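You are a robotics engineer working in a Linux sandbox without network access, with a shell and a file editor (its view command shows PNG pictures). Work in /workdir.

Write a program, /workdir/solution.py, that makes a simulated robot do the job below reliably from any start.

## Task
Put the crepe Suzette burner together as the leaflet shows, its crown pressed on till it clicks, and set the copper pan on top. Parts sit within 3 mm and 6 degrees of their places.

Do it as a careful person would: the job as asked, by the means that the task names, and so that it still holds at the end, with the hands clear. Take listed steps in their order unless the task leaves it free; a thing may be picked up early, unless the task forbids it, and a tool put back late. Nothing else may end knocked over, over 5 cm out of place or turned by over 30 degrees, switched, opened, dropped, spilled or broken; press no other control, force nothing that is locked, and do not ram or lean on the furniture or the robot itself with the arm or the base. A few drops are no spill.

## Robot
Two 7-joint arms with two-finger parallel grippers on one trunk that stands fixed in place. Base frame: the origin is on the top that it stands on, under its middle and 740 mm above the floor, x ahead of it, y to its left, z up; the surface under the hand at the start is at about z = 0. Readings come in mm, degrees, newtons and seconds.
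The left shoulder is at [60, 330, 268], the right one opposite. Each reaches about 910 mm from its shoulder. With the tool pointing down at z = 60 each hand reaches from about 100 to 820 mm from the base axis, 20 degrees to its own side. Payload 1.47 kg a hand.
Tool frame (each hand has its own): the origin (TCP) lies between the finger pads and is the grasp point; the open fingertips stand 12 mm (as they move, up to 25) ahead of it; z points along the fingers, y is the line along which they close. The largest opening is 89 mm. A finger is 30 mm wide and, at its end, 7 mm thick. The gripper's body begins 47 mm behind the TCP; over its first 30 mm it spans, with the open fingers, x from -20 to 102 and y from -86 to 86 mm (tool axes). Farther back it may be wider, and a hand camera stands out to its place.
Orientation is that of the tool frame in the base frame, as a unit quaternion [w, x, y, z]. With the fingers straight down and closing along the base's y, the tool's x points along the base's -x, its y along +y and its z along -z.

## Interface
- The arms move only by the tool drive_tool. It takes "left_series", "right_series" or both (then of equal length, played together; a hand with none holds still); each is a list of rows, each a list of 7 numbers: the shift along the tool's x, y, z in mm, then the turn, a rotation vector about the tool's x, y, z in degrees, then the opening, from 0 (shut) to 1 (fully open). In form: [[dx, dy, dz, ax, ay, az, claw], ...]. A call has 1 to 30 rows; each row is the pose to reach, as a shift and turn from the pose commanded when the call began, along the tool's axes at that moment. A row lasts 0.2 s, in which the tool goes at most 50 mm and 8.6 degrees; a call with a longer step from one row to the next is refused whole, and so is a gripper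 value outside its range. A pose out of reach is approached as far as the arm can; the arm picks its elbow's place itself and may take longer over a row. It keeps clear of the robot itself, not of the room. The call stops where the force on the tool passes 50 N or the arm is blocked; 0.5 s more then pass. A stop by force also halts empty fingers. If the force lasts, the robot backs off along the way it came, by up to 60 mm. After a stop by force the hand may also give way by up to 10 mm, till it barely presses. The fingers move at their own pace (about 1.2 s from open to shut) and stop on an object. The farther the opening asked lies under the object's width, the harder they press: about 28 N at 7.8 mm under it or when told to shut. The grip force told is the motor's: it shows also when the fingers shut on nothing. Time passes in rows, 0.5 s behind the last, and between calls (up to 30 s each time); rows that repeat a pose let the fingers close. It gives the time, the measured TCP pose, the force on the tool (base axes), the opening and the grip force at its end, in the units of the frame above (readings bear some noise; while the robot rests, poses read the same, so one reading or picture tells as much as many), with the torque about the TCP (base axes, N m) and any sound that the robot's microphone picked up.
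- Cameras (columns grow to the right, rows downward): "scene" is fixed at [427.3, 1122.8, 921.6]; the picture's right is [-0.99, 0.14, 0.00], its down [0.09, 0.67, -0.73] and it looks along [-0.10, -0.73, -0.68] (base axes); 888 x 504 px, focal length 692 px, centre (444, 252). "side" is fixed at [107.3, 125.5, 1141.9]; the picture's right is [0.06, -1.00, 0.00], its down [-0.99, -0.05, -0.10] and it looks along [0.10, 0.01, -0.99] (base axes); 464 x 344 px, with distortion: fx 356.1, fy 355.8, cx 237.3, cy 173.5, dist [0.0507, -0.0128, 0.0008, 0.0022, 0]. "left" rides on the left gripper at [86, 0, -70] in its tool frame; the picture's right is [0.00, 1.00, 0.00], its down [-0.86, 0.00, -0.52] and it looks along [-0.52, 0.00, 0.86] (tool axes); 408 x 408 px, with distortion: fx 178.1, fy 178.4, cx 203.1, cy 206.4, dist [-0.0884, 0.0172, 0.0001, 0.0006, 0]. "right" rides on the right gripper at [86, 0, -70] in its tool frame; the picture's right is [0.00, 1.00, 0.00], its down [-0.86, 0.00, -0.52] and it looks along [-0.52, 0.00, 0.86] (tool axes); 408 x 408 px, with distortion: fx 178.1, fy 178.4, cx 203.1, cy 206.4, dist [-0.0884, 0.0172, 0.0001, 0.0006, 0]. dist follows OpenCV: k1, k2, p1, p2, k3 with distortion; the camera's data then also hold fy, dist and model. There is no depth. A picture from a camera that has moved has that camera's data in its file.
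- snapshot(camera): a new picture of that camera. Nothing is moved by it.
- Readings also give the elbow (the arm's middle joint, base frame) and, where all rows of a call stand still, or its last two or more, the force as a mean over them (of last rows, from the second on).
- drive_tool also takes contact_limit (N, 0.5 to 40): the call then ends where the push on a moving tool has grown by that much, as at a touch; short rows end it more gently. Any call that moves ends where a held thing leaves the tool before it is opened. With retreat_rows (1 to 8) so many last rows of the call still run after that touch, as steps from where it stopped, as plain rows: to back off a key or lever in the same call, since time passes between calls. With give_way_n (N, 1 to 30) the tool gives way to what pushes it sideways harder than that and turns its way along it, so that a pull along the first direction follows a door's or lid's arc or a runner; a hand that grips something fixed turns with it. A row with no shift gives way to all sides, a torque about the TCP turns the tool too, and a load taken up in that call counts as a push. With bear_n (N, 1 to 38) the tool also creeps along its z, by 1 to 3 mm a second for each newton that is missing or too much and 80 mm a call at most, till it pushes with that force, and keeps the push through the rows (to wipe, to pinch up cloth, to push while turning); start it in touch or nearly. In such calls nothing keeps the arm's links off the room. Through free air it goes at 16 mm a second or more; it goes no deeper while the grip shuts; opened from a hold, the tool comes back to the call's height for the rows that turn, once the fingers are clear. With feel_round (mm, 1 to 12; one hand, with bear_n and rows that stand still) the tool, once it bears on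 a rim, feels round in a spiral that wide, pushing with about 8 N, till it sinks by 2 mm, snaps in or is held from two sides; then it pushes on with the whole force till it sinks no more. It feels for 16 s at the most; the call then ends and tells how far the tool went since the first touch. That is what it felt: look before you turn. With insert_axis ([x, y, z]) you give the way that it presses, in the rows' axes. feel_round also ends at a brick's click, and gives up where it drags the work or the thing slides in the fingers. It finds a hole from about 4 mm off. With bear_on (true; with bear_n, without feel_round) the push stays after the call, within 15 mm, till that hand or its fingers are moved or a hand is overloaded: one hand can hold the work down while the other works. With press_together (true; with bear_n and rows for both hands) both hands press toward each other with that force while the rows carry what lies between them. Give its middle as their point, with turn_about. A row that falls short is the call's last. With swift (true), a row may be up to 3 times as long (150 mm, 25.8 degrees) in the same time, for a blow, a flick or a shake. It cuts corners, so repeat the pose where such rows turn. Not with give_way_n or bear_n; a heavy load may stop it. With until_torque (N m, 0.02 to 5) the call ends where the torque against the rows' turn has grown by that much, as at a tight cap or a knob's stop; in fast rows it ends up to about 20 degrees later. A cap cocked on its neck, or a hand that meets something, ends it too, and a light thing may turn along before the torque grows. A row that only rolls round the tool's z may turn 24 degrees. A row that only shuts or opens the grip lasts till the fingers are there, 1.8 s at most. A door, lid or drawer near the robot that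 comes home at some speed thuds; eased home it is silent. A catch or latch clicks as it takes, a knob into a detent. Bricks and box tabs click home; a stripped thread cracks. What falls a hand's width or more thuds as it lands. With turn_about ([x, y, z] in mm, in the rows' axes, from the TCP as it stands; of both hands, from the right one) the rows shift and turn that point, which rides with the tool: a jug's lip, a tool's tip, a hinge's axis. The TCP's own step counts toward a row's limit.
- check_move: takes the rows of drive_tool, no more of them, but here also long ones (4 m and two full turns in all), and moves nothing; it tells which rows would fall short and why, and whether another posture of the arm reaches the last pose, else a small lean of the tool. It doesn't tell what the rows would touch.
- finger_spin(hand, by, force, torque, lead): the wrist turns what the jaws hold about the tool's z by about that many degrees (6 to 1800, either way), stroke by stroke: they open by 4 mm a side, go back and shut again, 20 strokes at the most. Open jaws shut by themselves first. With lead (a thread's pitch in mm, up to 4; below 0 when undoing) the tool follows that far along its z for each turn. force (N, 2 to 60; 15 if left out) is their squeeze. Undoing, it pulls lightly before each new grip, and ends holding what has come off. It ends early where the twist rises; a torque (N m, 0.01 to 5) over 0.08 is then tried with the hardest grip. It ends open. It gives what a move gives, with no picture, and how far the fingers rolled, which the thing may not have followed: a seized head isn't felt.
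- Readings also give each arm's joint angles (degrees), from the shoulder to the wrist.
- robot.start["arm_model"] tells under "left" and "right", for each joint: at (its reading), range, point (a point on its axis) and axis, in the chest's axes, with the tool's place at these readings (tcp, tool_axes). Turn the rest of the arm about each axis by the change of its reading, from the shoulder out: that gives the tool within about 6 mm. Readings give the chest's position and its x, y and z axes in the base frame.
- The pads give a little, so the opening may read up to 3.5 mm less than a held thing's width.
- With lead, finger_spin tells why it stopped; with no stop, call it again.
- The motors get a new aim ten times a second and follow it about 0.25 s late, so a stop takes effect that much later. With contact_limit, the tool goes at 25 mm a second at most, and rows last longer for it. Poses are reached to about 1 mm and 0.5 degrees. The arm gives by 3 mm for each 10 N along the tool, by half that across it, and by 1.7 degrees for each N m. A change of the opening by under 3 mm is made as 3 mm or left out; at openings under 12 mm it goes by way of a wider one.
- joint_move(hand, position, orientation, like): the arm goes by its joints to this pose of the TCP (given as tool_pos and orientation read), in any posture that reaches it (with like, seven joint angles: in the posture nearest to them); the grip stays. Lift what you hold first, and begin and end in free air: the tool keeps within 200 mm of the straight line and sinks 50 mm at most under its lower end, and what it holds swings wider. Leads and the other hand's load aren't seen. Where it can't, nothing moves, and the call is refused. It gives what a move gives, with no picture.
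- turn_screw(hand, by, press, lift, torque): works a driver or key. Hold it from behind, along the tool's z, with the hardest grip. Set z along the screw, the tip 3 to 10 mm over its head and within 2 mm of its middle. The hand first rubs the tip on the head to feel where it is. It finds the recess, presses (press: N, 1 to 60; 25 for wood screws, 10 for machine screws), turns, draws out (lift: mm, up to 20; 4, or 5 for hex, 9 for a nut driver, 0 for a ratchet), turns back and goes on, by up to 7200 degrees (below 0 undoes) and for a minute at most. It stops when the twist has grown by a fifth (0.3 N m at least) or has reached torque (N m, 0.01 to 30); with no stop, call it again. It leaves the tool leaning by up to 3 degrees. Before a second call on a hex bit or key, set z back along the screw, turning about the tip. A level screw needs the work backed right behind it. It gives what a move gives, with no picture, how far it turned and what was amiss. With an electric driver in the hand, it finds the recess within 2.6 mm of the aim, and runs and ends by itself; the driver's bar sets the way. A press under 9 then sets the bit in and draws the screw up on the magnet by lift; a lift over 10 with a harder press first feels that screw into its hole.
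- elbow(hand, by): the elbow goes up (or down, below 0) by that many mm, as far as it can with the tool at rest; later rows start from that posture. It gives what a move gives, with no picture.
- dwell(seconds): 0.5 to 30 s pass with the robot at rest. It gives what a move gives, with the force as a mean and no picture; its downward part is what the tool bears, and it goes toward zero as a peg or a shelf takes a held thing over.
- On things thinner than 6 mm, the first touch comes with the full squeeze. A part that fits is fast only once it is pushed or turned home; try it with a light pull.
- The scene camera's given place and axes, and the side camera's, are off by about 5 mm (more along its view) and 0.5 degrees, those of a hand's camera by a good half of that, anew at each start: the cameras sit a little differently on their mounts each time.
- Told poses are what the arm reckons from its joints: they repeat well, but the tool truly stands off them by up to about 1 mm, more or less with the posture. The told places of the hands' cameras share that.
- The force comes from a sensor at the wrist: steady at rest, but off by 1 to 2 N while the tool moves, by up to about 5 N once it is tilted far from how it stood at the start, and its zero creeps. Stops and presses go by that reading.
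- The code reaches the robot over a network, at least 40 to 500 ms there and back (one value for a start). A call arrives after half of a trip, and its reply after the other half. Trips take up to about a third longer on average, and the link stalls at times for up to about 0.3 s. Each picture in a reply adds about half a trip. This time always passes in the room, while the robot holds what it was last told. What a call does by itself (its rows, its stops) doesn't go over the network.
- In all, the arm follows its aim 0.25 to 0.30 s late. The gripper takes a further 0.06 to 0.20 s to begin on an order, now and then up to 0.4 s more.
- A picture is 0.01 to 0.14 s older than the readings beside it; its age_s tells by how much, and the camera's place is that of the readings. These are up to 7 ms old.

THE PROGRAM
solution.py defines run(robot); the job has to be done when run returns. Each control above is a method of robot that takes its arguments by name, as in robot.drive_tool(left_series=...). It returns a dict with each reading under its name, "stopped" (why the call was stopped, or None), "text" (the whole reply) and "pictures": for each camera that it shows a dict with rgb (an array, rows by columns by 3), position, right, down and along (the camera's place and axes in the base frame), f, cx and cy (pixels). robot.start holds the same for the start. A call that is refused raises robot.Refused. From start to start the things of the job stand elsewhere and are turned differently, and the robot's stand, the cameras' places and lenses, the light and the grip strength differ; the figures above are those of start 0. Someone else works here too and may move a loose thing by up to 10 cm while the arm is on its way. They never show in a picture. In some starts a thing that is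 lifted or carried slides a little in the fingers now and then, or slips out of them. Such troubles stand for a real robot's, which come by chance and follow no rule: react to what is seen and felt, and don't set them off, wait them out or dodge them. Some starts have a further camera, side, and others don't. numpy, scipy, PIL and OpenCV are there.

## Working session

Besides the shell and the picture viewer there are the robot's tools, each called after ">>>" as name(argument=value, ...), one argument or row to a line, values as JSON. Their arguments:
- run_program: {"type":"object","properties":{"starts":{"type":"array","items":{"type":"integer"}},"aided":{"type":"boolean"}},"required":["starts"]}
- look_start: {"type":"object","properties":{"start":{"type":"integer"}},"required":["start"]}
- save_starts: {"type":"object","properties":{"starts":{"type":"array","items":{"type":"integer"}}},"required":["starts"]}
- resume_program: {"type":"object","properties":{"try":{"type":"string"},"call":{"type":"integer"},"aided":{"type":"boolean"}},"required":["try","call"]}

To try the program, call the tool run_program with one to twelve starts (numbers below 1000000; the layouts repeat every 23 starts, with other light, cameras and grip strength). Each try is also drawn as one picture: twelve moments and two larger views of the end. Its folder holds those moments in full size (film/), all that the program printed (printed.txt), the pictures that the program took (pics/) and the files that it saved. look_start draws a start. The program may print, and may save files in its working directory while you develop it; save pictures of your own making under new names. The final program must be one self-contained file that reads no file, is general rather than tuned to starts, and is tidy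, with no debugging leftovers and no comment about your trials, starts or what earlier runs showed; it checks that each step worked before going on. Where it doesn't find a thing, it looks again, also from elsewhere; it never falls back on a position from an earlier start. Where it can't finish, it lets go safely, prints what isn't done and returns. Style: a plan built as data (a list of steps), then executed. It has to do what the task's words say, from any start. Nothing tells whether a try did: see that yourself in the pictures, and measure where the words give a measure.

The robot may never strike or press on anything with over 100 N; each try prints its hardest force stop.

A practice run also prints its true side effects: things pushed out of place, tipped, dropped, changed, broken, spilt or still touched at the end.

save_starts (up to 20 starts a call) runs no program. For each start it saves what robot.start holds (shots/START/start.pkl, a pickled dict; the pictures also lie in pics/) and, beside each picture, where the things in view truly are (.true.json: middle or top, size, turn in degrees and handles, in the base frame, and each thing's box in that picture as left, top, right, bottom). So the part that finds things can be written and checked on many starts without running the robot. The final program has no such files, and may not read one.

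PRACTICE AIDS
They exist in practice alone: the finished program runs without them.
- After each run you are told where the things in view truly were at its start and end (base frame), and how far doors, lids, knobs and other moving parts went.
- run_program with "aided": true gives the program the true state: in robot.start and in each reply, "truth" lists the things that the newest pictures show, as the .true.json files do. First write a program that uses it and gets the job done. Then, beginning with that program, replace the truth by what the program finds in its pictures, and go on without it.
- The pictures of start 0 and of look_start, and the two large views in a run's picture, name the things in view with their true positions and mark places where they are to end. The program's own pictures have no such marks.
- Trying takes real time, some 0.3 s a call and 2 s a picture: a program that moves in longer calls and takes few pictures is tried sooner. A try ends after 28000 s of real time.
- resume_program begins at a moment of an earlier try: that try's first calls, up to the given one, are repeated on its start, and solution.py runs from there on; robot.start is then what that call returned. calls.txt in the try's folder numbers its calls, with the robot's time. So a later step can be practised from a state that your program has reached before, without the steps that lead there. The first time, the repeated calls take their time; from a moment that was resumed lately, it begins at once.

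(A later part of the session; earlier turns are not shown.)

```bash
cd /workdir && cat src/c_parts.py
```

```text
# ----------------------------------------------------------------------------
# The things on the table. Each has its own frame, with z = 0 under its foot.
# ----------------------------------------------------------------------------

EDGE_STEP = 2.0
EDGE, DARK, WARM, INK = "edge", "dark", "warm", "ink"
UPRIGHT = np.eye(4)


def circle(radius, z, x=0.0, y=0.0, arc=(0, 360)):
    """Edge samples: rows of a point and the edge's direction there."""
    count = round(np.radians(arc[1] - arc[0]) * radius / EDGE_STEP)
    angle = np.radians(arc[0] + (np.arange(count) + 0.5) / count * (arc[1] - arc[0]))
    cos, sin = np.cos(angle), np.sin(angle)
    return np.c_[x + radius * cos, y + radius * sin, z + 0 * angle, -sin, cos, 0 * angle]


def line(start, end, step=EDGE_STEP):
    span = np.subtract(end, start, dtype=float)
    count = max(2, round(length(span) / step))
    share = np.arange(1, count + 1)[:, None] / (count + 1)
    return np.c_[start + share * span, np.tile(span / length(span), (count, 1))]


def rings(radii, z, x=0.0, y=0.0):
    return np.vstack([circle(radius, z, x, y) for radius in radii])


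def stripes(x0, x1, ys, z):
    return np.vstack([line((x0, y, z), (x1, y, z)) for y in ys])


def plate(outline, half):
    """The edges of a plate with this outline in x and z."""
    sides = [line((a[0], y, a[1]), (b[0], y, b[1])) for a, b in zip(outline, outline[1:]) for y in (-half, half)]
    corners = [line((x, -half, z), (x, half, z), 1.0) for x, z in dict.fromkeys(outline)]
    return np.vstack(sides + corners)


def box(x0, x1, half, z0, z1):
    return plate([(x0, z0), (x0, z1), (x1, z1), (x1, z0), (x0, z0)], half)


def moved(pose, edges):
    return np.c_[carry(pose, edges[:, :3]), edges[:, 3:] @ pose[:3, :3].T]


@dataclass
class Grasp:
    tool: np.ndarray    # the tool's pose in the part's frame
    width: float
    opening: float
    cost: float
    inset: float = 0.0  # so much of the way in and out goes along the fingers

    @property
    def release(self):
        return min(self.opening, self.width + 12)

    def balls(self, gap):
        """The gripper's bulk at the grasp and on its way there along the fingers."""
        balls = gripper_balls(gap)
        return np.vstack([balls, balls - (0, 0, self.inset, 0)]) if self.inset else balls


def pinches(place, width, opening, tilts=(0, 15, -15, 30, -30, 45, -45), cost=0.0):
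    """Grasps whose fingertips reach down to `place` and close along its y, upright or leaning."""
    grasps = []
    for tilt in tilts:
        lean = np.sin(np.radians(tilt))
        tool = place @ shift(z=(15 - 20 * abs(lean)) * abs(lean)) @ turn(Y, tilt) @ turn(Z, 180) @ FINGERS_DOWN
        tool = tool @ shift(-20 * lean, 0, -finger_reach(width))
        grasps.append(Grasp(tool, width, opening, cost + abs(tilt) / 12 + (tilt < 0)))
    return grasps


@dataclass(eq=False)
class Shape:
    name: str
    edges: np.ndarray
    solid: Callable      # solid(x, y, z) is true inside the thing
    bulk: list           # blocks that enclose it
    marks: list = ()     # (kind, level samples, weight): what it is known by from afar
    drums: list = ()     # upright cylinders as blocks, whose outline depends on the view
    period: float = 360  # it is the same after a turn by so much; 0 if it is round
    grasps: list = ()
    lookalikes: list = ()  # poses in which it looks nearly the same
    sides: list = ()       # poses in which it comes to lie if it falls over
    side_marks: list = ()  # what it is known by when it lies flat

    def attitude(self, pose):
        """The way of resting on the table, upright or on a side, that is nearest to this pose."""
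        return max([UPRIGHT, *self.sides], key=lambda attitude: attitude[Z, :3] @ pose[Z, :3])

    def propped(self, pose):
        """Whether in this pose it would be lying on something other than the table."""
        stand = pose @ inverse(self.attitude(pose))
        return lean_of(stand) > 5 or stand[Z, 3] > 5

    def outline(self, eye):
        """Its edges for an eye at this place in its frame."""
        edges = [self.edges]
        for drum in self.drums:
            towards = carry(inverse(drum.pose), eye)[:2]
            if length(towards) > drum.radius:
                aside = np.degrees(np.arccos(drum.radius / length(towards)))
                side = line((drum.radius + 0.01, 0, 0), (drum.radius + 0.01, 0, drum.height))
                edges += [moved(drum.pose @ turn(Z, heading(towards) + way * aside), side) for way in (-1, 1)]
        return np.vstack(edges)


def rolling(radius):
    """The sides of a round thing."""
    return [shift(z=radius) @ turn(X, 90)]


def joined(members):
    """One shape made of several (shape, pose); the first gives it its name."""
    def solid(*coordinates):
        points = np.stack(coordinates, -1)
        return np.any([shape.solid(*np.moveaxis(carry(inverse(pose), points), -1, 0)) for shape, pose in members], 0)

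    return replace(members[0][0], solid=solid,
                   edges=np.vstack([moved(pose, shape.edges) for shape, pose in members]),
                   drums=[drum.placed(pose) for shape, pose in members for drum in shape.drums])


def base_shape():
    """The post with its notch stands towards -y."""
    post = [plate([(x * 14.5, 16), (x * 9.6, 71.8)], 7.35) for x in (-1, 1)]
    post.append(plate([(-4.55, 64.8), (4.55, 64.8)], 7.35))
    steps = [circle(*step) for step in ((84.8, 1.8), (84.8, 12), (80.9, 16), (56.1, 16), (53.4, 24),
                                        (31.1, 24), (31.1, 32.2), (27.3, 32.2))]

    def solid(x, y, z):
        r = np.hypot(x, y)
        body = z < np.interp(r, [53.4, 56, 56.05, 80.9, 84.7, 84.75], [24, 22, 16, 16, 12, -99])
        top = np.interp(abs(x), [4.55, 7.6, 9.6, 14.5, 14.6], [64.8, 71.8, 71.8, 16, -99])
        return (z > 1.8) & (body | between(r, 27.3, 31.1) & (z < 32.2) | between(y, -69.8, -55.1) & (z < top))

    return Shape(
        "burner base", np.vstack(steps + [moved(shift(0, -62.45), np.vstack(post))]), solid,
        bulk=[Block(shift(), 16, 85), Block(shift(), 24, 56), Block(shift(), 32, 31, bore=26),
              Block(shift(0, -62.5), 72, half_x=12, half_y=7.5)],
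        marks=[(EDGE, circle(84.8, 10), 0.3), (DARK, rings((45, 75), 16), 0.3), (WARM, circle(29, 32), 0.2),
               (WARM, rings((3, 6), 62, 0, -62), 0.1), (WARM, rings((3, 6), 32, 0, -62), 0.1)],
        grasps=[grasp for yaw in (60, 90, 120, 240, 270, 300) for grasp in
                pinches(upright(0, 0, 25.5, yaw), 62.2, 80, [0])])


def cup_shape():
    def solid(x, y, z):
        r = np.hypot(x, y)
        return (r < 25) & between(z, 0, np.where(r > 21.85, 36, 4))

    return Shape(
        "fuel cup", np.vstack([rings((25, 21.85), 36), circle(25, 0), circle(21.85, 4)]), solid,
        bulk=[Block(shift(), 36, 25)],
        marks=[(EDGE, circle(25, 36), 0.4), (EDGE, circle(21.85, 36), 0.6), (EDGE, circle(23, 3), 0.3),
               (WARM, rings((5, 12, 19), 36), -1.0)],
        drums=[Block(shift(z=2), 33, 25)], period=0, grasps=pinches(shift(z=12), 50, 70), sides=rolling(25))


def wick_shape():
    def solid(x, y, z):
        return between(z, 0, np.interp(np.hypot(x, y), [5.2, 6.95, 7, 20.9, 21], [54, 51, 26, 26, -99]))

    return Shape(
        "wick block", np.vstack([rings((21, 7), 26), circle(21, 1.5), circle(5.2, 54)]), solid,
        bulk=[Block(shift(), 26, 21), Block(shift(), 54, 7)],
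        marks=[(EDGE, circle(21, 26), 0.5), (EDGE, circle(21, 3), 0.3), (WARM, rings((2, 4), 36), 0.25),
               (WARM, rings((2, 4), 46), 0.25), (WARM, rings((17, 26), 26), -0.5)],
        drums=[Block(shift(z=3), 22, 21), Block(shift(z=27), 24, 7)],
        period=0, grasps=pinches(shift(z=35), 14, 34), sides=rolling(21))


def crown_shape():
    def solid(x, y, z):
        return between(np.hypot(x, y), 7.8, 29) & between(z, 0, 14)

    return Shape(
        "burner crown", np.vstack([rings((29, 7.8), 14), circle(29, 0)]), solid,
        bulk=[Block(shift(), 14, 29)],
        marks=[(EDGE, circle(29, 14), 0.5), (EDGE, circle(7.8, 14), 0.15), (WARM, rings((13, 19, 25), 14), 0.45),
               (WARM, rings((39, 45), 14), -0.6)],
        drums=[Block(shift(z=1), 12, 29)], period=0, grasps=pinches(shift(z=2.5), 58, 78))


def regulator_shape():
    """The disc lies at the origin and the arm runs along x."""
    edges = [circle(25, z, arc=(10, 350)) for z in (0, 3.1)] + [stripes(26, 83, (-3.7, 3.7), z) for z in (0, 3.1)]
    edges += [circle(2.54, 3.1, *(spin(Z, angle) @ (18.57, 0, 0))[:2]) for angle in range(0, 360, 30)]
    edges += [rings((11.57, 7.64), 11), circle(11.57, 3.1), box(84.1, 119.7, 7.7, 0, 14)]

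    def solid(x, y, z):
        r = np.hypot(x, y)
        return ((between(r, 7.64, 25) | between(x, 20, 90) & (abs(y) < 3.7)) & between(z, 0, 3.1)
                | between(r, 7.64, 11.57) & between(z, 0, 11)
                | between(x, 84.1, 119.7) & (abs(y) < 7.7) & between(z, 0, 14))

    grasps = pinches(upright(100, 0, 3, 180), 16, 36) + pinches(upright(100, 0, 3, 0), 16, 36, cost=4)
    for yaw in (0, 45, 135, 180, 225, 315):
        grasps += pinches(upright(0, 0, 4.8, yaw), 23.1, 40, cost=4 + 2 * between(yaw, 90, 270))
    return Shape(
        "flame regulator", np.vstack(edges), solid,
        bulk=[Block(shift(), 3, 25), Block(shift(), 11, 11.6), Block(shift(55), 3, half_x=35, half_y=4),
              Block(shift(102), 14, half_x=18, half_y=7.7)],
        marks=[(EDGE, circle(25, 3), 0.35), (EDGE, stripes(28, 82, (-3.7, 3.7), 3), 0.3),
               (EDGE, stripes(86, 118, (-8.5, 8.5), 10), 0.2), (DARK, stripes(88, 116, (-4, 0, 4), 10), 0.4),
               (DARK, stripes(70, 135, (-24, 24), 10), -0.4), (WARM, rings((12, 20), 3), -0.4)],
        grasps=grasps)


NOTCHES = (90, -30, 210)


def guard_shape():
    """The window faces -y, as the base's post does."""
    edges = []
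    for radius in (57, 60):
        front = -np.sqrt(radius**2 - 15**2)
        edges += [circle(radius, 0, arc=(-73, 253)), circle(radius, 62, arc=(-103, -77))]
        edges += [line((x, front, 0), (x, front, 62)) for x in (-15, 15)]
        edges += [circle(radius, 84, arc=(angle + 5, angle + 115)) for angle in NOTCHES]
    notch = moved(shift(0, -58.33), plate([(-4.5, 84), (-4.5, 70), (4.5, 70), (4.5, 84)], 1.5))
    edges += [moved(turn(Z, angle + 90), notch) for angle in NOTCHES]

    def solid(x, y, z):
        in_notch = (abs(wrap(np.degrees(np.arctan2(y, x)) - 90, 120)) < 4.55) & (z > 70)
        in_window = (abs(x) < 15) & (y < 0) & (z < 62)
        return between(np.hypot(x, y), 57, 60) & between(z, 0, 84) & ~in_notch & ~in_window

    grasps = [grasp for angle in NOTCHES for offset in (30, 60, 90) for way in (90, -90)
              for grasp in pinches(turn(Z, angle + offset) @ upright(57.7, 0, 60, way), 5, 26, (0, 15, -15, 45, -45))]
    return Shape(
        "wind guard", np.vstack(edges), solid,
        bulk=[Block(shift(), 84, 60, bore=57)],
        marks=[(EDGE, rings((56.5, 60.5), 84), 0.5), (WARM, circle(58.5, 76), 0.35), (WARM, circle(58.5, 32), 0.35)],
        drums=[Block(shift(z=2), 81, 60)], grasps=grasps, lookalikes=[turn(Z, 120), turn(Z, 240)],
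        sides=rolling(60))


def support_shape():
    """The slot that straddles the guard's wall lies at the origin, the tall tip towards x."""
    outline = [(-14.6, 0), (-14.6, 16), (-34.6, 30.3), (-34.6, 42.2), (17.5, 42.2), (22.5, 49),
               (29, 49), (29, 32.3), (14.6, 16), (14.6, 0)]

    def solid(x, y, z):
        top = np.interp(x, [17.5, 22.5], [42.2, 49])
        bottom = np.interp(x, [-34.6, -14.6, -14.5, 14.5, 14.6, 29], [30.3, 16, 0, 0, 16, 32.3])
        return (abs(y) < 3.95) & between(x, -34.6, 29) & between(z, bottom, top)

    grasps = pinches(upright(21, 0, 24, 180), 8, 22) + pinches(upright(-22, 0, 25, 0), 8, 22, cost=0.5)
    grasps += [grasp for yaw in (0, 180) for grasp in pinches(upright(0, 0, 33, yaw), 8, 22, cost=4)]
    sides = {way: shift(z=4) @ turn(X, 90 * way) @ shift(z=-30) for way in (1, -1)}
    for way, facing in product(sides, (1, -1)):
        towards_top = facing * np.array([45, 35, 55, 15, 0, -15])
        lying = pinches(upright(-2.8, -7 * way, 1, -90 * way * facing), 63.6, 80, towards_top, cost=5)
        lying += pinches(upright(-5, 8.9 * way, 1, 90 - 90 * facing), 42.2, 54, (0, 15, -15), cost=5)
        grasps += [replace(grasp, tool=inverse(sides[way]) @ grasp.tool) for grasp in lying]
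    on_edge = [turn(Y, angle) @ shift(-x, 0, -z) for angle, x, z in ((66, 14.6, 0), (-56.6, -14.6, 0), (186.8, 22.5, 49))]
    edges = plate(outline, 4)
    around = np.vstack([line((-46, 0, z), (41, 0, z), 3) for z in range(-10, 60, 3)])
    inside = solid(*around[:, :3].T)
    return Shape(
        "pan support", edges, solid,
        bulk=[Block(shift(-3, 0, 16), 30, half_x=32, half_y=4), Block(shift(), 16, half_x=15, half_y=4)],
        marks=[(EDGE, stripes(-33, 27, (-4, 4), 42), 0.4), (DARK, stripes(-32, 26, (-1, 1), 38), 0.5),
               (DARK, stripes(-50, 45, (-24, 24), 38), -0.7)],
        grasps=grasps, lookalikes=[shift(-5) @ turn(Z, 180)], sides=[*sides.values(), *on_edge],
        side_marks=[(EDGE, edges[edges[:, Y] == 4] * (1, 0, 1, 1, 1, 1), 0.5), (DARK, around[inside], 0.7),
                    (DARK, around[~inside], -0.8)])


SLOTS = [shift(0, y, 4) for y in (-45, 0, 45)]


def rack_shape():
    def solid(x, y, z):
        return (abs(x) < 30) & (abs(y) < 65) & between(z, 0, 16)

    edges = box(-30, 30, 65, 0, 16)
    return Shape(
        "slotted block", edges, solid,
        bulk=[Block(shift(), 16, half_x=30, half_y=65)],
        marks=[(EDGE, edges[edges[:, Z] == 16], 0.6), (WARM, stripes(-26, 26, (-59, -22, 22, 59), 16), 0.6),
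               (WARM, stripes(-26, 26, (-80, 80), 16), -0.3), (DARK, stripes(-24, 24, (-45, 0, 45), 38), 0.2),
               (DARK, stripes(-60, 60, (-90, 90), 16), -0.2)],
        period=180)


def pan_shape():
    """The bowl lies at the origin and the handle runs along x."""
    handle = [(91, 23), (112, 35), (200, 43), (200, 34.6), (112, 26.6), (95, 17)]

    def solid(x, y, z):
        r = np.hypot(x, y)
        return ((r < 89.8) & between(z - np.interp(r, [69, 89.8], [2, 27]), -3, -0.2)
                | (abs(y) < 7.4) & between(x, 89, 200)
                & between(z - np.interp(x, [91, 112, 200], [23, 35, 43]), -8.4, 0))

    on_wall = shift(76, 0, 9.8) @ turn(Y, 39.8)
    grasps = [replace(grasp, inset=34) for angle in range(20, 341, 16) for way in (90, -90) for grasp in
              pinches(turn(Z, angle) @ on_wall @ turn(Z, way), 3, 12, [0], 6 - 6 * np.cos(np.radians(angle)))]
    return Shape(
        "copper pan", np.vstack([circle(89.8, 27), circle(69, 2), plate(handle, 7.4)]), solid,
        bulk=[Block(shift(), 28, 90), Block(shift(145, 0, 20), 24, half_x=55, half_y=7.4)],
        marks=[(EDGE, circle(89.8, 26), 0.45), (EDGE, circle(69, 3), 0.3),
               (WARM, stripes(105, 195, (-3, 3), 36), 0.35)],
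        grasps=grasps)


def leaflet_shape():
    """A board that leans back towards y, with three rows of drawings on it and a wall behind it."""
    sheet = shift(0, -94) @ turn(X, 62.5)

    def printed(middles, half, up):
        return moved(sheet, np.vstack([line((x - half, up, 0), (x + half, up, 0), 4) for x in middles]))

    def solid(x, y, z):
        return (abs(x) < 210) & (y < 45) & between(z, 0, (y + 93) * 1.9)

    rules = [printed([0], 205, up) for up in (0, 90, 178, 265, 297)]
    columns = [moved(sheet, line((x, 92, 0), (x, 265, 0), 4)) for x in (-210, -100, 0, 100, 210)]
    wall = Block(shift(0, 610), 2000, half_x=3000, half_y=500)
    odds_and_ends = Block(shift(0, 50), 140, half_x=3000, half_y=70, least=8)
    drawings, paper = (-150, -50, 50, 145), (-100, 0, 100)
    return Shape(
        "leaflet", np.vstack(rules + columns), solid,
        bulk=[Block(sheet @ shift(0, 150, -100), 102, half_x=212, half_y=152), wall, odds_and_ends],
        marks=[(INK, printed(drawings, 22, 195), 0.35), (INK, printed(paper, 12, 228), -0.3),
               (INK, printed(drawings, 20, 114), 0.35), (INK, printed(paper, 16, 114), -0.35),
               (INK, printed((-117, 82), 20, 40), 0.3), (INK, printed((-178, -45, 0, 25), 18, 40), -0.35)])


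BASE, CUP, WICK, CROWN, REGULATOR = base_shape(), cup_shape(), wick_shape(), crown_shape(), regulator_shape()
GUARD, SUPPORT, RACK, PAN = guard_shape(), support_shape(), rack_shape(), pan_shape()
LEAFLET = leaflet_shape()
```

```bash
cd /workdir && cat src/d_vision.py
```

```text
# ----------------------------------------------------------------------------
# Seeing: things are picked out on charts of the table, then fitted by their edges
# ----------------------------------------------------------------------------

FAR = 1e5
SURE = 0.33               # the score of a fit that bears out a thing where it was expected
CLEAR, FOUND = 0.58, 0.45  # merits of a fit in a search: beyond doubt, and enough if there is no better
LEANS = np.array([turn(Z, way) @ turn(X, lean) @ turn(Z, -way) for lean in range(0, 49, 12)
                  for way in np.linspace(0, 360, lean // 2 or 1, endpoint=False)])
JOSTLES = np.array([upright(1.3 * x, 1.3 * y, 0, 4 * yaw) for x, y, yaw in product((-1, 0, 1), repeat=3)])


def edge_tensor(image, blur):
    """The products of the colour gradients, as three channels."""
    smooth = cv2.GaussianBlur(image, (0, 0), blur)
    dx, dy = (cv2.Sobel(smooth, -1, *order, scale=0.125) for order in ((1, 0), (0, 1)))
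    return np.dstack([(a * b) @ np.full(3, 1 / 3, np.float32) for a, b in ((dx, dx), (dx, dy), (dy, dy))])


def sample(image, places, how=cv2.INTER_LINEAR):
    return cv2.remap(image, places.astype(np.float32), None, how)


def edge_fields(tensor, faint, spreads):
    """Thinned edges as two channels, the cosine and sine of twice their direction, blurred by each spread."""
    doubled = tensor[..., 2] - tensor[..., 0] - 2j * tensor[..., 1]
    strength, across = np.sqrt(abs(doubled)), np.angle(-doubled) / 2
    places = np.dstack(np.indices(strength.shape, np.float32)[::-1])
    step = np.dstack([np.cos(across), np.sin(across)])
    crest = (strength >= sample(strength, places + step)) & (strength > sample(strength, places - step))
    doubled *= crest / (strength**2 + faint**2)
    field = np.dstack([doubled.real, doubled.imag])
    return [cv2.GaussianBlur(field, (0, 0), spread) * (2.3 * spread) for spread in spreads]


def doubled_direction(directions):
    x, y = np.moveaxis(directions, -1, 0)[:2]
    return np.stack([x * x - y * y, 2 * x * y], -1) / (x * x + y * y + 1e-12)[..., None]


def gripper_solid(gap):
    def solid(x, y, z):
        back, aside = finger_reach(gap) + 2 - z, abs(y) - gap / 2
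        finger = (abs(x) < 17) & between(back, 0, 90) & between(aside, -1, np.interp(back, [25, 60], [11, 44]))
        links = (abs(x) < 17) & (back > 48) & between(aside, -14, 0)
        return finger | links | (abs(x) < 30) & (abs(y) < 62) & between(z, -140, -38)
    return solid


def camera_pose(picture):
    axes = Rotation.from_matrix(np.c_[picture["right"], picture["down"], picture["along"]])
    return frame(picture["position"], axes.as_matrix())


class View:
    """One picture, with its camera and with the parts of the robot that are in its way."""

    def __init__(self, picture, mount, robot_balls, tool=None, gap=FULL_GAP):
        self.rgb = np.asarray(picture["rgb"], np.uint8)
        self.told = camera_pose(picture)
        self.pose = self.told @ mount
        self.focal = np.float32([picture["f"], picture.get("fy", picture["f"])])
        self.centre = np.float32([picture["cx"], picture["cy"]])
        self.distortion = np.float32(picture.get("dist", np.zeros(5)))
        self.tool = tool
        self.screens = [] if tool is None else [(tool, gripper_solid(gap))]
        self.depth = self.clear_depth(robot_balls)
        if tool is not None:
            robot_balls = np.vstack([robot_balls, placed_balls(tool, gripper_balls(gap)[:-3])])
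        self.open = np.float32(self.clear_depth(robot_balls) == FAR)
        self.zoom = 1 if tool is None else 2
        enlarged = cv2.resize(np.float32(self.rgb), None, fx=self.zoom, fy=self.zoom, interpolation=cv2.INTER_CUBIC)
        self.tensor = edge_tensor(enlarged, self.zoom / 2) * self.zoom**2

    @cached_property
    def fields(self):
        """Edges blurred widely and narrowly."""
        return [cv2.resize(field, self.rgb.shape[1::-1], interpolation=cv2.INTER_AREA)
                for field in edge_fields(self.tensor, 3.0, (2.5 * self.zoom, self.zoom))]

    @cached_property
    def lit(self):
        """How far each pixel's surroundings are bright enough for edges to show."""
        grey = cv2.blur(self.rgb.mean(2), (3, 3))
        brightest = cv2.dilate(grey, np.ones((5, 5))) / np.percentile(grey[self.open > 0], 85)
        return np.clip((brightest - 0.12) / 0.16, 0.1, 1).astype(np.float32)

    @cached_property
    def tints(self):
        """How dark and how warm in colour each pixel is beside the table."""
        pixels = self.rgb[self.open > 0]
        low, high = np.percentile(pixels.sum(1), (55, 92))
        table = np.median(pixels[between(pixels.sum(1), low - 1, high + 1)], 0)
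        relative = (cv2.GaussianBlur(np.float32(self.rgb), (0, 0), 0.6) + 6) / np.float32(table + 6)
        warm = np.clip((np.log(relative[..., 0] / relative[..., 2]) - 0.25) / 0.3, 0, 1)
        return {DARK: np.clip((0.62 - relative.mean(2)) / 0.2, 0, 1) * (1 - warm), WARM: warm}

    def pixels(self, points):
        """Where points, given in the camera's frame, lie in the picture."""
        flat = np.clip(points[..., :2] / np.maximum(points[..., 2:], 1), -2.5, 2.5)
        k1, k2, p1, p2, k3 = self.distortion
        r2 = flat[..., :1] ** 2 + flat[..., 1:] ** 2
        skew = np.array([p2, p1])
        bent = flat * (1 + r2 * (k1 + r2 * (k2 + r2 * k3)) + 2 * (flat @ skew)[..., None]) + r2 * skew
        return bent * self.focal + self.centre

    def project(self, poses, edges):
        """The pixels of edge samples, and the step in pixels from one sample to the next."""
        axes = np.swapaxes(poses[..., :3, :3], -1, -2)
        points = edges[:, :3] @ axes + poses[..., None, :3, 3]
        pixels = self.pixels(points)
        return pixels, (self.pixels(points + 0.1 * EDGE_STEP * edges[:, 3:] @ axes) - pixels) * 10

    def clear_depth(self, balls):
        """How far each pixel sees before it meets one of these balls."""
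        depth = np.full(self.rgb.shape[:2], FAR, np.float32)
        centres = carry(inverse(self.pose), balls[:, :3])
        around = circle(6, 0)[:, :3] / 6
        for index in np.argsort(-length(centres)):
            centre, radius = centres[index], balls[index, 3]
            if centre[Z] > 0.7 * radius:
                rim = self.pixels(around @ np.linalg.svd(centre[None])[2][::-1] * radius + centre)
                cv2.fillConvexPoly(depth, cv2.convexHull(rim.round().astype(np.int32)), length(centre))
        return np.pad(depth[3:-3, 3:-3], 3)

    def visible(self, shape, pose, screens):
        """The edges of a shape at this pose that neither it nor anything else hides."""
        eye = self.pose[:3, 3]
        edges = shape.outline(carry(inverse(pose), eye))
        pixels, steps = self.project(inverse(self.pose) @ pose, edges)
        in_front = length(carry(pose, edges[:, :3]) - eye) < sample(self.depth, pixels[None], cv2.INTER_NEAREST)[0]
        edges = edges[in_front & (length(steps) > 0.15)]
        for place, solid in [(pose, shape.solid), *self.screens, *screens]:
            points = carry(inverse(place) @ pose, edges[:, :3])
            rays = carry(inverse(place), eye) - points
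            reach = length(rays)[:, None]
            share = np.minimum(np.linspace(1.5, min(reach.max(initial=2), 330), 170) / reach, 1)
            inside = solid(*(points.T[..., None] + rays.T[..., None] * share).astype(np.float32))
            edges = edges[~inside.any(1)]
        return edges

    def without(self, things):
        """This view with the edges of these things wiped out."""
        view, kept = copy(self), np.ones(self.tensor.shape[:2], np.float32)
        for thing in things:
            pixels, steps = self.project(inverse(self.pose) @ thing.pose, self.visible(thing.shape, thing.pose, ()))
            dashes = (pixels[:, None] + steps[:, None] * [[-0.5], [0.5]] + 0.5) * self.zoom
            cv2.polylines(kept, list(np.int32(dashes)), False, 0, 3 * self.zoom)
        view.tensor = self.tensor * cv2.GaussianBlur(kept, (0, 0), 1)[..., None]
        vars(view).pop("fields", None)
        return view

    def seek(self, pixels, normals, reach):
        """How far along each normal the picture has an edge, and how distinct it is."""
        offsets = np.arange(-reach, reach + 0.01, 0.25)
        places = (pixels[:, None] + offsets[:, None] * normals[:, None]) * self.zoom + (self.zoom - 1) / 2
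        xx, xy, yy = np.moveaxis(sample(self.tensor, places, cv2.INTER_CUBIC), -1, 0)
        a, b = normals[:, :1], normals[:, 1:]
        across = np.sqrt(np.maximum(xx * a * a + 2 * xy * a * b + yy * b * b, 0))
        along = np.sqrt(np.maximum(xx + yy - across**2, 0))[:, 1:-1]
        before, here, after = across[:, :-2], across[:, 1:-1], across[:, 2:]
        crest = (here > before) & (here >= after) & (here > 2.5) & (here > 2 * along)
        merit = crest * np.sqrt(here) * np.exp(-2 * (offsets[1:-1] / reach) ** 2)
        best = np.arange(len(pixels)), merit.argmax(1)
        bend = np.minimum(before[best] - 2 * here[best] + after[best], -1e-6)
        between_samples = np.clip(0.125 * (before[best] - after[best]) / bend, -0.25, 0.25)
        return offsets[1:-1][best[1]] + between_samples, crest[best] * np.minimum(here[best] / 10, 1)


def adjust(sights, seen_from, spread, reaches=(3, 2, 1.5, 1.25)):
    """Fit some numbers so that edges meet the pictures; also tell how much of each sight then does.

    A sight is a view with the edges that show in it. seen_from(view, numbers) gives their pose
    in that camera, and spread how far from zero the numbers may be expected.
    """
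    numbers, nudges = np.zeros(len(spread)), np.eye(len(spread)) * 0.01
    for reach in reaches:
        rows = []
        for view, edges in sights:
            poses = np.array([seen_from(view, numbers + nudge) for nudge in [0, *nudges]])
            pixels, steps = view.project(poses, edges)
            normals = steps[0, :, ::-1] * (1, -1) / length(steps[0])[:, None]
            offsets, distinct = view.seek(pixels[0], normals, reach)
            slopes = ((pixels[1:] - pixels[0]) * normals).sum(-1).T / 0.01
            extent = np.minimum(length(steps[0]) / 2, 1) * sample(view.lit, pixels[:1])[0]
            rows.append((slopes, offsets, distinct, extent))
        slopes, offsets, distinct, _ = map(np.concatenate, zip(*rows))
        worth = np.concatenate([extent / (1 + extent.sum() / 60) for *_, extent in rows])
        change, prior = np.zeros(len(spread)), np.diag(1 / np.square(spread))
        for _ in range(5):
            weights = worth * distinct / (0.2 + (offsets - slopes @ change) ** 2 * (1.6 / reach) ** 2)
            weighted = slopes.T * weights
            change = np.linalg.solve(weighted @ slopes + prior, weighted @ offsets - prior @ numbers)
        numbers = numbers + change
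    tallies = [(extent @ ((distinct > 0) & (abs(offsets - slopes @ change) < 0.6)), extent.sum())
               for slopes, offsets, distinct, extent in rows]
    return numbers, np.array(tallies)


def agreement(sights, poses, sharp):
    """How well the edges of the sights lie on edges in the pictures, for each of many poses."""
    total, extent = np.zeros(len(poses)), 10.0
    for view, edges in sights:
        pixels, steps = view.project(inverse(view.pose) @ poses, edges[::1 + len(edges) // 300])
        field = sample(view.fields[sharp], pixels)
        weights = np.minimum(length(steps[0]) / 2, 1)
        total += np.minimum((field * doubled_direction(steps)).sum(-1), 1) @ weights
        extent += weights.sum()
    return total / extent


@dataclass
class Fit:
    pose: np.ndarray
    score: float           # the share of its visible edges that the pictures bear out
    extent: float          # how much of its edges is visible, in pairs of pixels
    likeness: float = 0.0  # how much its place on a chart looked like it

    @property
    def merit(self):
        return self.score * self.extent / (self.extent + 25)

    @property
    def promise(self):
        return self.score + self.likeness

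    def __lt__(self, other):
        return self.score < other.score


def sights_of(shape, pose, views, screens):
    sights = [(view, view.visible(shape, pose, screens)) for view in views]
    return [sight for sight in sights if len(sight[1]) > 3]


def fit(shape, pose, views, spread, screens=(), pivot=None, hunt=True):
    """Fit a shape's pose. It may be off by about `spread`, a twist about the pivot frame."""
    pivot = pose if pivot is None else pivot
    spread = np.maximum(spread, 0.01)
    local = inverse(pivot) @ pose
    sights = sights_of(shape, pose, views, screens)
    if sights and hunt:
        best, chance = np.zeros(6), np.random.default_rng(0)
        for scale, sharp in ((1, 0), (0.5, 0), (0.3, 1), (0.12, 1)):
            twists = best + np.vstack([np.zeros(6), chance.normal(0, scale * spread, (300, 6))])
            merit = agreement(sights, pivot @ from_twist(twists) @ local, sharp)
            best = twists[(merit - 0.004 * length(twists / spread) ** 2).argmax()]
        local = from_twist(best) @ local
        sights = sights_of(shape, pivot @ local, views, screens)
    if not sights:
        return Fit(pose, 0.0, 0.0)
    twist, tallies = adjust(sights, lambda view, twist: inverse(view.pose) @ pivot @ from_twist(twist) @ local,
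                            spread, (2, 1.5, 1.25, 1.25))
    matched, extent = tallies.sum(0)
    return Fit(pivot @ from_twist(twist) @ local, matched / (extent + 3), extent)


def plainest(fits, slack=0.06):
    """The first of some ever freer fits that is about as good as the best."""
    return next(found for found in fits if found.score > max(fits).score - slack - 7 / (found.extent + 20))


def clearest(fits):
    """The first of some fits that is beyond doubt, or else the best."""
    best = Fit(UPRIGHT, 0.0, 0.0)
    for found in fits:
        best = found if found.merit > best.merit else best
        if best.merit > CLEAR:
            break
    return best


def best_turn(shape, pose, views, screens):
    """The pose, turned about its own upright to where the shape's edges agree best."""
    coarse = [pose @ turn(Z, yaw) for yaw in range(0, 360, 30)]
    fine = frame(np.zeros((15, 3)), spin(Z, np.arange(-14, 15, 2)))
    merits = [agreement(sights_of(shape, middle, views, screens), middle @ fine, 0) for middle in coarse]
    i, j = np.unravel_index(np.argmax(merits), np.shape(merits))
    return coarse[i] @ fine[j]


def mounting(shape, views, poses, screens):
    """How a hand's camera truly sits, from the poses that one thing seemed to have in its views."""
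    spread = np.array([3, 3, 3, 0.4, 0.4, 0.4, 8, 8, 0.5, 0.1, 0.1, 4])
    sights = [(view, view.visible(shape, pose, screens)) for view, pose in zip(views, poses)]

    def seen_from(view, numbers):
        return inverse(view.told @ from_twist(numbers[:6])) @ stand @ from_twist(numbers[6:])

    def misfit(numbers):
        return np.concatenate([numbers / spread] + [
            np.subtract(*view.project(np.array([seen_from(view, numbers), inverse(view.pose) @ pose]),
                                      edges[::10])[0]).ravel() for (view, edges), pose in zip(sights, poses)])

    stand = upright(*poses[-1][:2, 3], 0, yaw_of(poses[-1]))
    rough = least_squares(misfit, np.zeros(12)).x
    rest, tallies = adjust(sights, lambda view, numbers: seen_from(view, rough + numbers), spread)
    return from_twist((rough + rest)[:6]), stand @ from_twist((rough + rest)[6:]), min(np.divide(*tallies.T))


class Chart:
    """What some views show of a stretch of the table, mapped from above at any height."""

    def __init__(self, views, low, high, cell=2.0):
        self.views, self.cell, self.spectra = views, cell, {}
        counts = [next_fast_len(int(span / cell)) for span in np.subtract(high, low)]
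        self.places = np.dstack(np.indices(counts[::-1])[::-1]) * cell + low

    def spectrum(self, kind, z):
        """The evidence for edges or for a tint at this height, ready for correlating."""
        if (kind, z) not in self.spectra:
            total, weights = 0, 0.01
            plane = np.float32(np.dstack([self.places, np.full(self.places.shape[:2], z)]))
            for view in self.views:
                points = cv2.transform(plane, inverse(view.pose)[:3])
                pixels = view.pixels(points)
                footprint = length(points) ** 3 / float(view.focal[0] ** 2 * abs(view.pose[Z, 3] - z))
                weight = sample(view.open, pixels) / footprint
                if kind == EDGE:
                    tensor = edge_tensor(sample(np.float32(view.rgb), pixels, cv2.INTER_CUBIC), 0.7)
                    evidence = edge_fields(tensor, self.cell * 0.8, [1.0])[0] @ np.complex64([1, 1j])
                elif kind == INK:
                    grey = cv2.blur(sample(view.rgb.mean(2), pixels), (3, 3)) + 20
                    paper = cv2.morphologyEx(grey, cv2.MORPH_CLOSE, np.ones((round(100 / self.cell),) * 2))
                    evidence = np.clip((0.88 - grey / paper) / 0.15, 0, 1)
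                else:
                    evidence = sample(view.tints[kind], pixels)
                total, weights = total + weight * evidence, weights + weight
            self.spectra[kind, z] = fft2((total / weights).astype(np.complex64))
        return self.spectra[kind, z]

    def likeness(self, marks, pose):
        """How much each place looks like these marks, if they are posed so about it."""
        total = 0
        for kind, samples, weight in marks:
            samples = moved(pose, samples)
            stencil = np.zeros(self.places.shape[:2], np.complex64)
            columns, rows = np.round(samples[:, :2] / self.cell).astype(int).T
            values = doubled_direction(samples[:, 3:]) @ (1, 1j) if kind == EDGE else 1
            np.add.at(stencil, (rows, columns), values * weight / len(samples))
            total = total + self.spectrum(kind, round(samples[0, Z])) * fft2(stencil).conj()
        return ifft2(total).real

    def candidates(self, shape, allowed, count):
        """The likeliest poses of a shape among the allowed places, with their likeness."""
        yaws = np.arange(0, 360, 4.5)
        ways = [(shape.marks, turn(Z, yaw)) for yaw in yaws[yaws <= (shape.period if shape is not GUARD else 0)]]
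        ways += [(shape.side_marks, turn(Z, yaw) @ side) for side in shape.sides[:2] for yaw in yaws[::2]
                 if shape.side_marks]
        best, best_way = np.full(allowed.shape, -1.0), np.zeros(allowed.shape, int)
        for index, way in enumerate(ways):
            likeness = self.likeness(*way)
            best_way[likeness > best] = index
            best = np.maximum(best, likeness)
        self.spectra.clear()
        best, found = np.where(allowed, best, -1), []
        for _ in range(count):
            peak = np.unravel_index(best.argmax(), best.shape)
            found.append((shift(*self.places[peak]) @ ways[best_way[peak]][1], best[peak]))
            best[length(self.places - self.places[peak]) < 20] = -1
        return found

    def relief(self, things):
        """How high these things stand over each place."""
        heights = np.zeros(self.places.shape[:2], np.float32)
        for thing in things:
            points = carry(thing.pose, thing.shape.edges[:, :3])
            under = between(self.places, points.min(0)[:2] - 2, points.max(0)[:2] + 2).all(-1)
            for z in np.arange(1, points[:, Z].max(), 2):
                local = carry(inverse(thing.pose), np.insert(self.places[under], Z, z, 1))
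                heights[under] = np.maximum(heights[under], (z + 1) * thing.shape.solid(*local.T))
        return heights

    def tumbled(self, shape, relief, middle, count):
        """The likeliest poses of a shape that has fallen near a place and lies as low as the relief lets it."""
        places = self.places[::2, ::2][(abs(self.places[::2, ::2] - middle) < 52).all(-1)]
        points = shape.edges[::1 + len(shape.edges) // 150, :3]
        ways = [(turn(Z, yaw) @ side, LEANS if index < 2 else LEANS[:1])
                for index, side in enumerate(shape.sides) for yaw in range(0, 360, 12)]
        ways += [(turn(Z, yaw), LEANS) for yaw in range(0, 360 if shape.period and shape is not GUARD else 1, 8)]
        poses, merits = [], []
        for way, leans in ways:
            leaning = leans @ frame(rotation=way[:3, :3]) @ shift(*-points.mean(0))
            lifts = np.array([
                (sample(relief, (places[:, None] + below[:, :2] - self.places[0, 0]) / self.cell, cv2.INTER_NEAREST)
                 - below[:, Z]).max(1) for below in (carry(lean, points) for lean in leaning)])
            lean, place = np.nonzero((lifts < lifts.min(0) + 4) | (lifts == lifts[0]))
            spots = frame(np.c_[places[place], lifts[lean, place]])
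            sights = [(view, edges[::3]) for view, edges in
                      sights_of(shape, shift(*middle, np.median(lifts[0])) @ leaning[0], self.views, ())]
            rough = agreement(sights, spots @ leaning[lean], 0)
            best = np.argsort(-rough)[:15]
            poses.append(np.concatenate(spots[best, None] @ JOSTLES @ leaning[lean[best], None]))
            merits.append(np.repeat(rough[best], len(JOSTLES)) / 3 + agreement(sights, poses[-1], 1))
        poses, merits = np.vstack(poses), np.concatenate(merits)
        for _ in range(count):
            best = poses[merits.argmax()]
            merits[length((poses - best)[:, :3] @ np.c_[points[::30], np.ones(len(points[::30]))].T).max(1) < 18] = -1
            yield best
```

```bash
cd /workdir && cat src/e_reach.py src/f_hand.py
```

```text
# ----------------------------------------------------------------------------
# Choosing how an arm takes a part and sets it down
# ----------------------------------------------------------------------------

@dataclass
class Stance:
    cost: float
    tool: np.ndarray    # the tool's pose at the foot of an upright stroke
    joints: np.ndarray  # the posture at its top


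def crowding(clearance):
    return np.where(clearance < 3, np.inf, (np.maximum(22 - clearance, 0) / 8) ** 2)


def upstroke(arm, tool, rise, joints):
    """The postures in which the tool goes straight up from a pose, if the arm can follow without a jump."""
    stroke = [joints]
    for height in np.linspace(0, rise, 4)[1:]:
        joints = arm.nearest(shift(z=height) @ tool, stroke[-1])
        if joints is None or abs(joints - stroke[-1]).max() > 28:
            return None
        stroke.append(joints)
    return np.array(stroke)


def stance(arm, tool, rise, balls, room, limit=np.inf, like=None):
    """The best way to work an upright stroke that ends at this pose, if one costs less than limit."""
    options = arm.postures(tool)
    costs = arm.strain(options)
    if like is not None:
        wrist_flips = options[:, 5] * like[5] < 0
        costs = costs + effort(options - like) / 60 + 5 * wrist_flips
    order = np.argsort(costs)[:120:3]
    order = order[costs[order] < limit]
    if not len(order):
        return None
    costs = costs[order] + crowding(arm.clearance(options[order], balls, room))
    for best in np.argsort(costs)[:3]:
        stroke = upstroke(arm, tool, rise, options[order[best]]) if costs[best] < limit else None
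        if stroke is not None:
            along = arm.strain(stroke) + crowding(arm.clearance(stroke, balls, room))
            cost = costs[best] + along.max() - along[0]
            return Stance(cost, tool, stroke[-1]) if cost < limit else None
    return None


def best_stance(arm, tools, rise, balls, room, limit=np.inf, like=None):
    best = None
    for tool in tools if limit > 0 else ():
        best = stance(arm, tool, rise, balls, room, best.cost if best else limit, like) or best
    return best


def turns_of(shape, pose):
    """All the poses that come to the same for this shape."""
    return [pose @ turn(Z, yaw) for yaw in np.arange(0, 360, shape.period or 15)]


# ----------------------------------------------------------------------------
# The hands
# ----------------------------------------------------------------------------

class Trouble(Exception):
    """Something did not go as it should have."""


class Lost(Trouble):
    """A thing is not where it was thought to be."""

    def __init__(self, thing):
        super().__init__(f"the {thing.shape.name} is not where it was")
        self.thing = thing


class Thing:
    """A shape that stands on the table or rides on a bearer: another thing or a hand."""

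    def __init__(self, shape, pose, bearer=None):
        self.shape, self.bearer = shape, bearer
        self.pose = pose
        self.fitted = False

    @property
    def pose(self):
        return self.bearer.pose @ self.local if self.bearer else self.local

    @pose.setter
    def pose(self, pose):
        self.local = inverse(self.bearer.pose) @ pose if self.bearer else pose

    def ride_on(self, bearer):
        pose, self.bearer = self.pose, bearer
        self.pose = pose


class Hand:
    """One arm with its gripper, as the robot's controls move it."""

    def __init__(self, robot, name):
        self.robot, self.name = robot, name
        self.arm = Arm(name, robot.start)
        self.mount = None
        self.load, self.load_gap = None, 0.0
        self.opening = FULL_GAP
        self.free_height = 0.0   # the height at which it last left the free air
        self.heard = ""
        self.play = np.eye(4)
        self.read(robot.start)

    @property
    def pose(self):
        return self.reading @ self.play

    def read(self, reply):
        w, *vector = reply[f"{self.name}_orientation"]
        self.reading = frame(reply[f"{self.name}_tool_pos"], Rotation.from_quat([*vector, w]).as_matrix())
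        self.joints = np.array(reply[f"{self.name}_joint angles"])
        self.gap = reply[f"{self.name}_finger_gap"]
        self.heard += reply.get("heard") or ""

    def follow_camera(self, picture):
        """Reckon the tool's pose from its camera's, which takes in the joints' play."""
        self.play = inverse(self.reading) @ camera_pose(picture) @ inverse(CAMERA)

    def command(self, control, **arguments):
        """Call one of the robot's controls. Gives the reason why it was stopped, if it was."""
        reply = control(**arguments)
        self.read(reply)
        if self.load and (self.gap < self.load_gap / 2 or "left the tool" in (reply["stopped"] or "")):
            thing, self.load = self.load, None
            thing.ride_on(None)
            raise Lost(thing)
        return reply["stopped"]

    def balls(self):
        """Balls in the tool frame that cover the gripper and its load."""
        if not self.load:
            return gripper_balls(self.gap)
        points = carry(self.load.local, self.load.shape.edges[:, :3])
        points = points[np.unique(points // 20, axis=0, return_index=True)[1]]
        return np.vstack([gripper_balls(self.gap), np.c_[points, np.full(len(points), 3)]])

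    def glide(self, target, pace=20.0, **options):
        """Move the tool straight to a pose, by `pace` mm a row."""
        twist = to_twist(inverse(self.pose) @ target)
        count = int(np.clip(np.ceil(max(length(twist[:3]) / pace, length(twist[3:]) / 5)), 1, 29))
        rows = [[*(twist * min(row / count, 1)).tolist(), self.opening / FULL_GAP] for row in range(1, count + 2)]
        self.command(self.robot.drive_tool, **{f"{self.name}_series": rows}, **options)

    def rise(self, height):
        self.glide(shift(z=height) @ self.pose, 12 if self.load else 20)

    def withdraw(self):
        """Go straight back up into the free air."""
        if self.pose[Z, 3] < self.free_height - 5:
            self.rise(self.free_height - self.pose[Z, 3])

    def grip(self, opening):
        self.opening = opening
        self.glide(self.pose)

    def swing(self, goal):
        """Go straight through joint space to a posture, in legs that the controller accepts."""
        poses = self.arm.tool(np.linspace(self.joints, goal, 21))
        places = poses[:, :3, 3]
        bow = length(places - np.linspace(places[0], places[-1], 21)).max()
        if bow < 100 and places[:, Z].min() > places[[0, -1], Z].min() - 30:
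            *vector, w = Rotation.from_matrix(poses[-1, :3, :3]).as_quat().tolist()
            try:
                stopped = self.command(self.robot.joint_move, hand=self.name, position=places[-1].tolist(),
                                       orientation=[w, *vector], like=goal.tolist())
            except self.robot.Refused as refusal:
                if abs(goal - self.joints).max() < 15:
                    raise Trouble(f"the {self.name} arm cannot go on: {refusal}") from None
            else:
                if stopped:
                    raise Trouble(f"the {self.name} arm was stopped: {stopped}")
                return
        self.swing((self.joints + goal) / 2)
        self.swing(goal)
```

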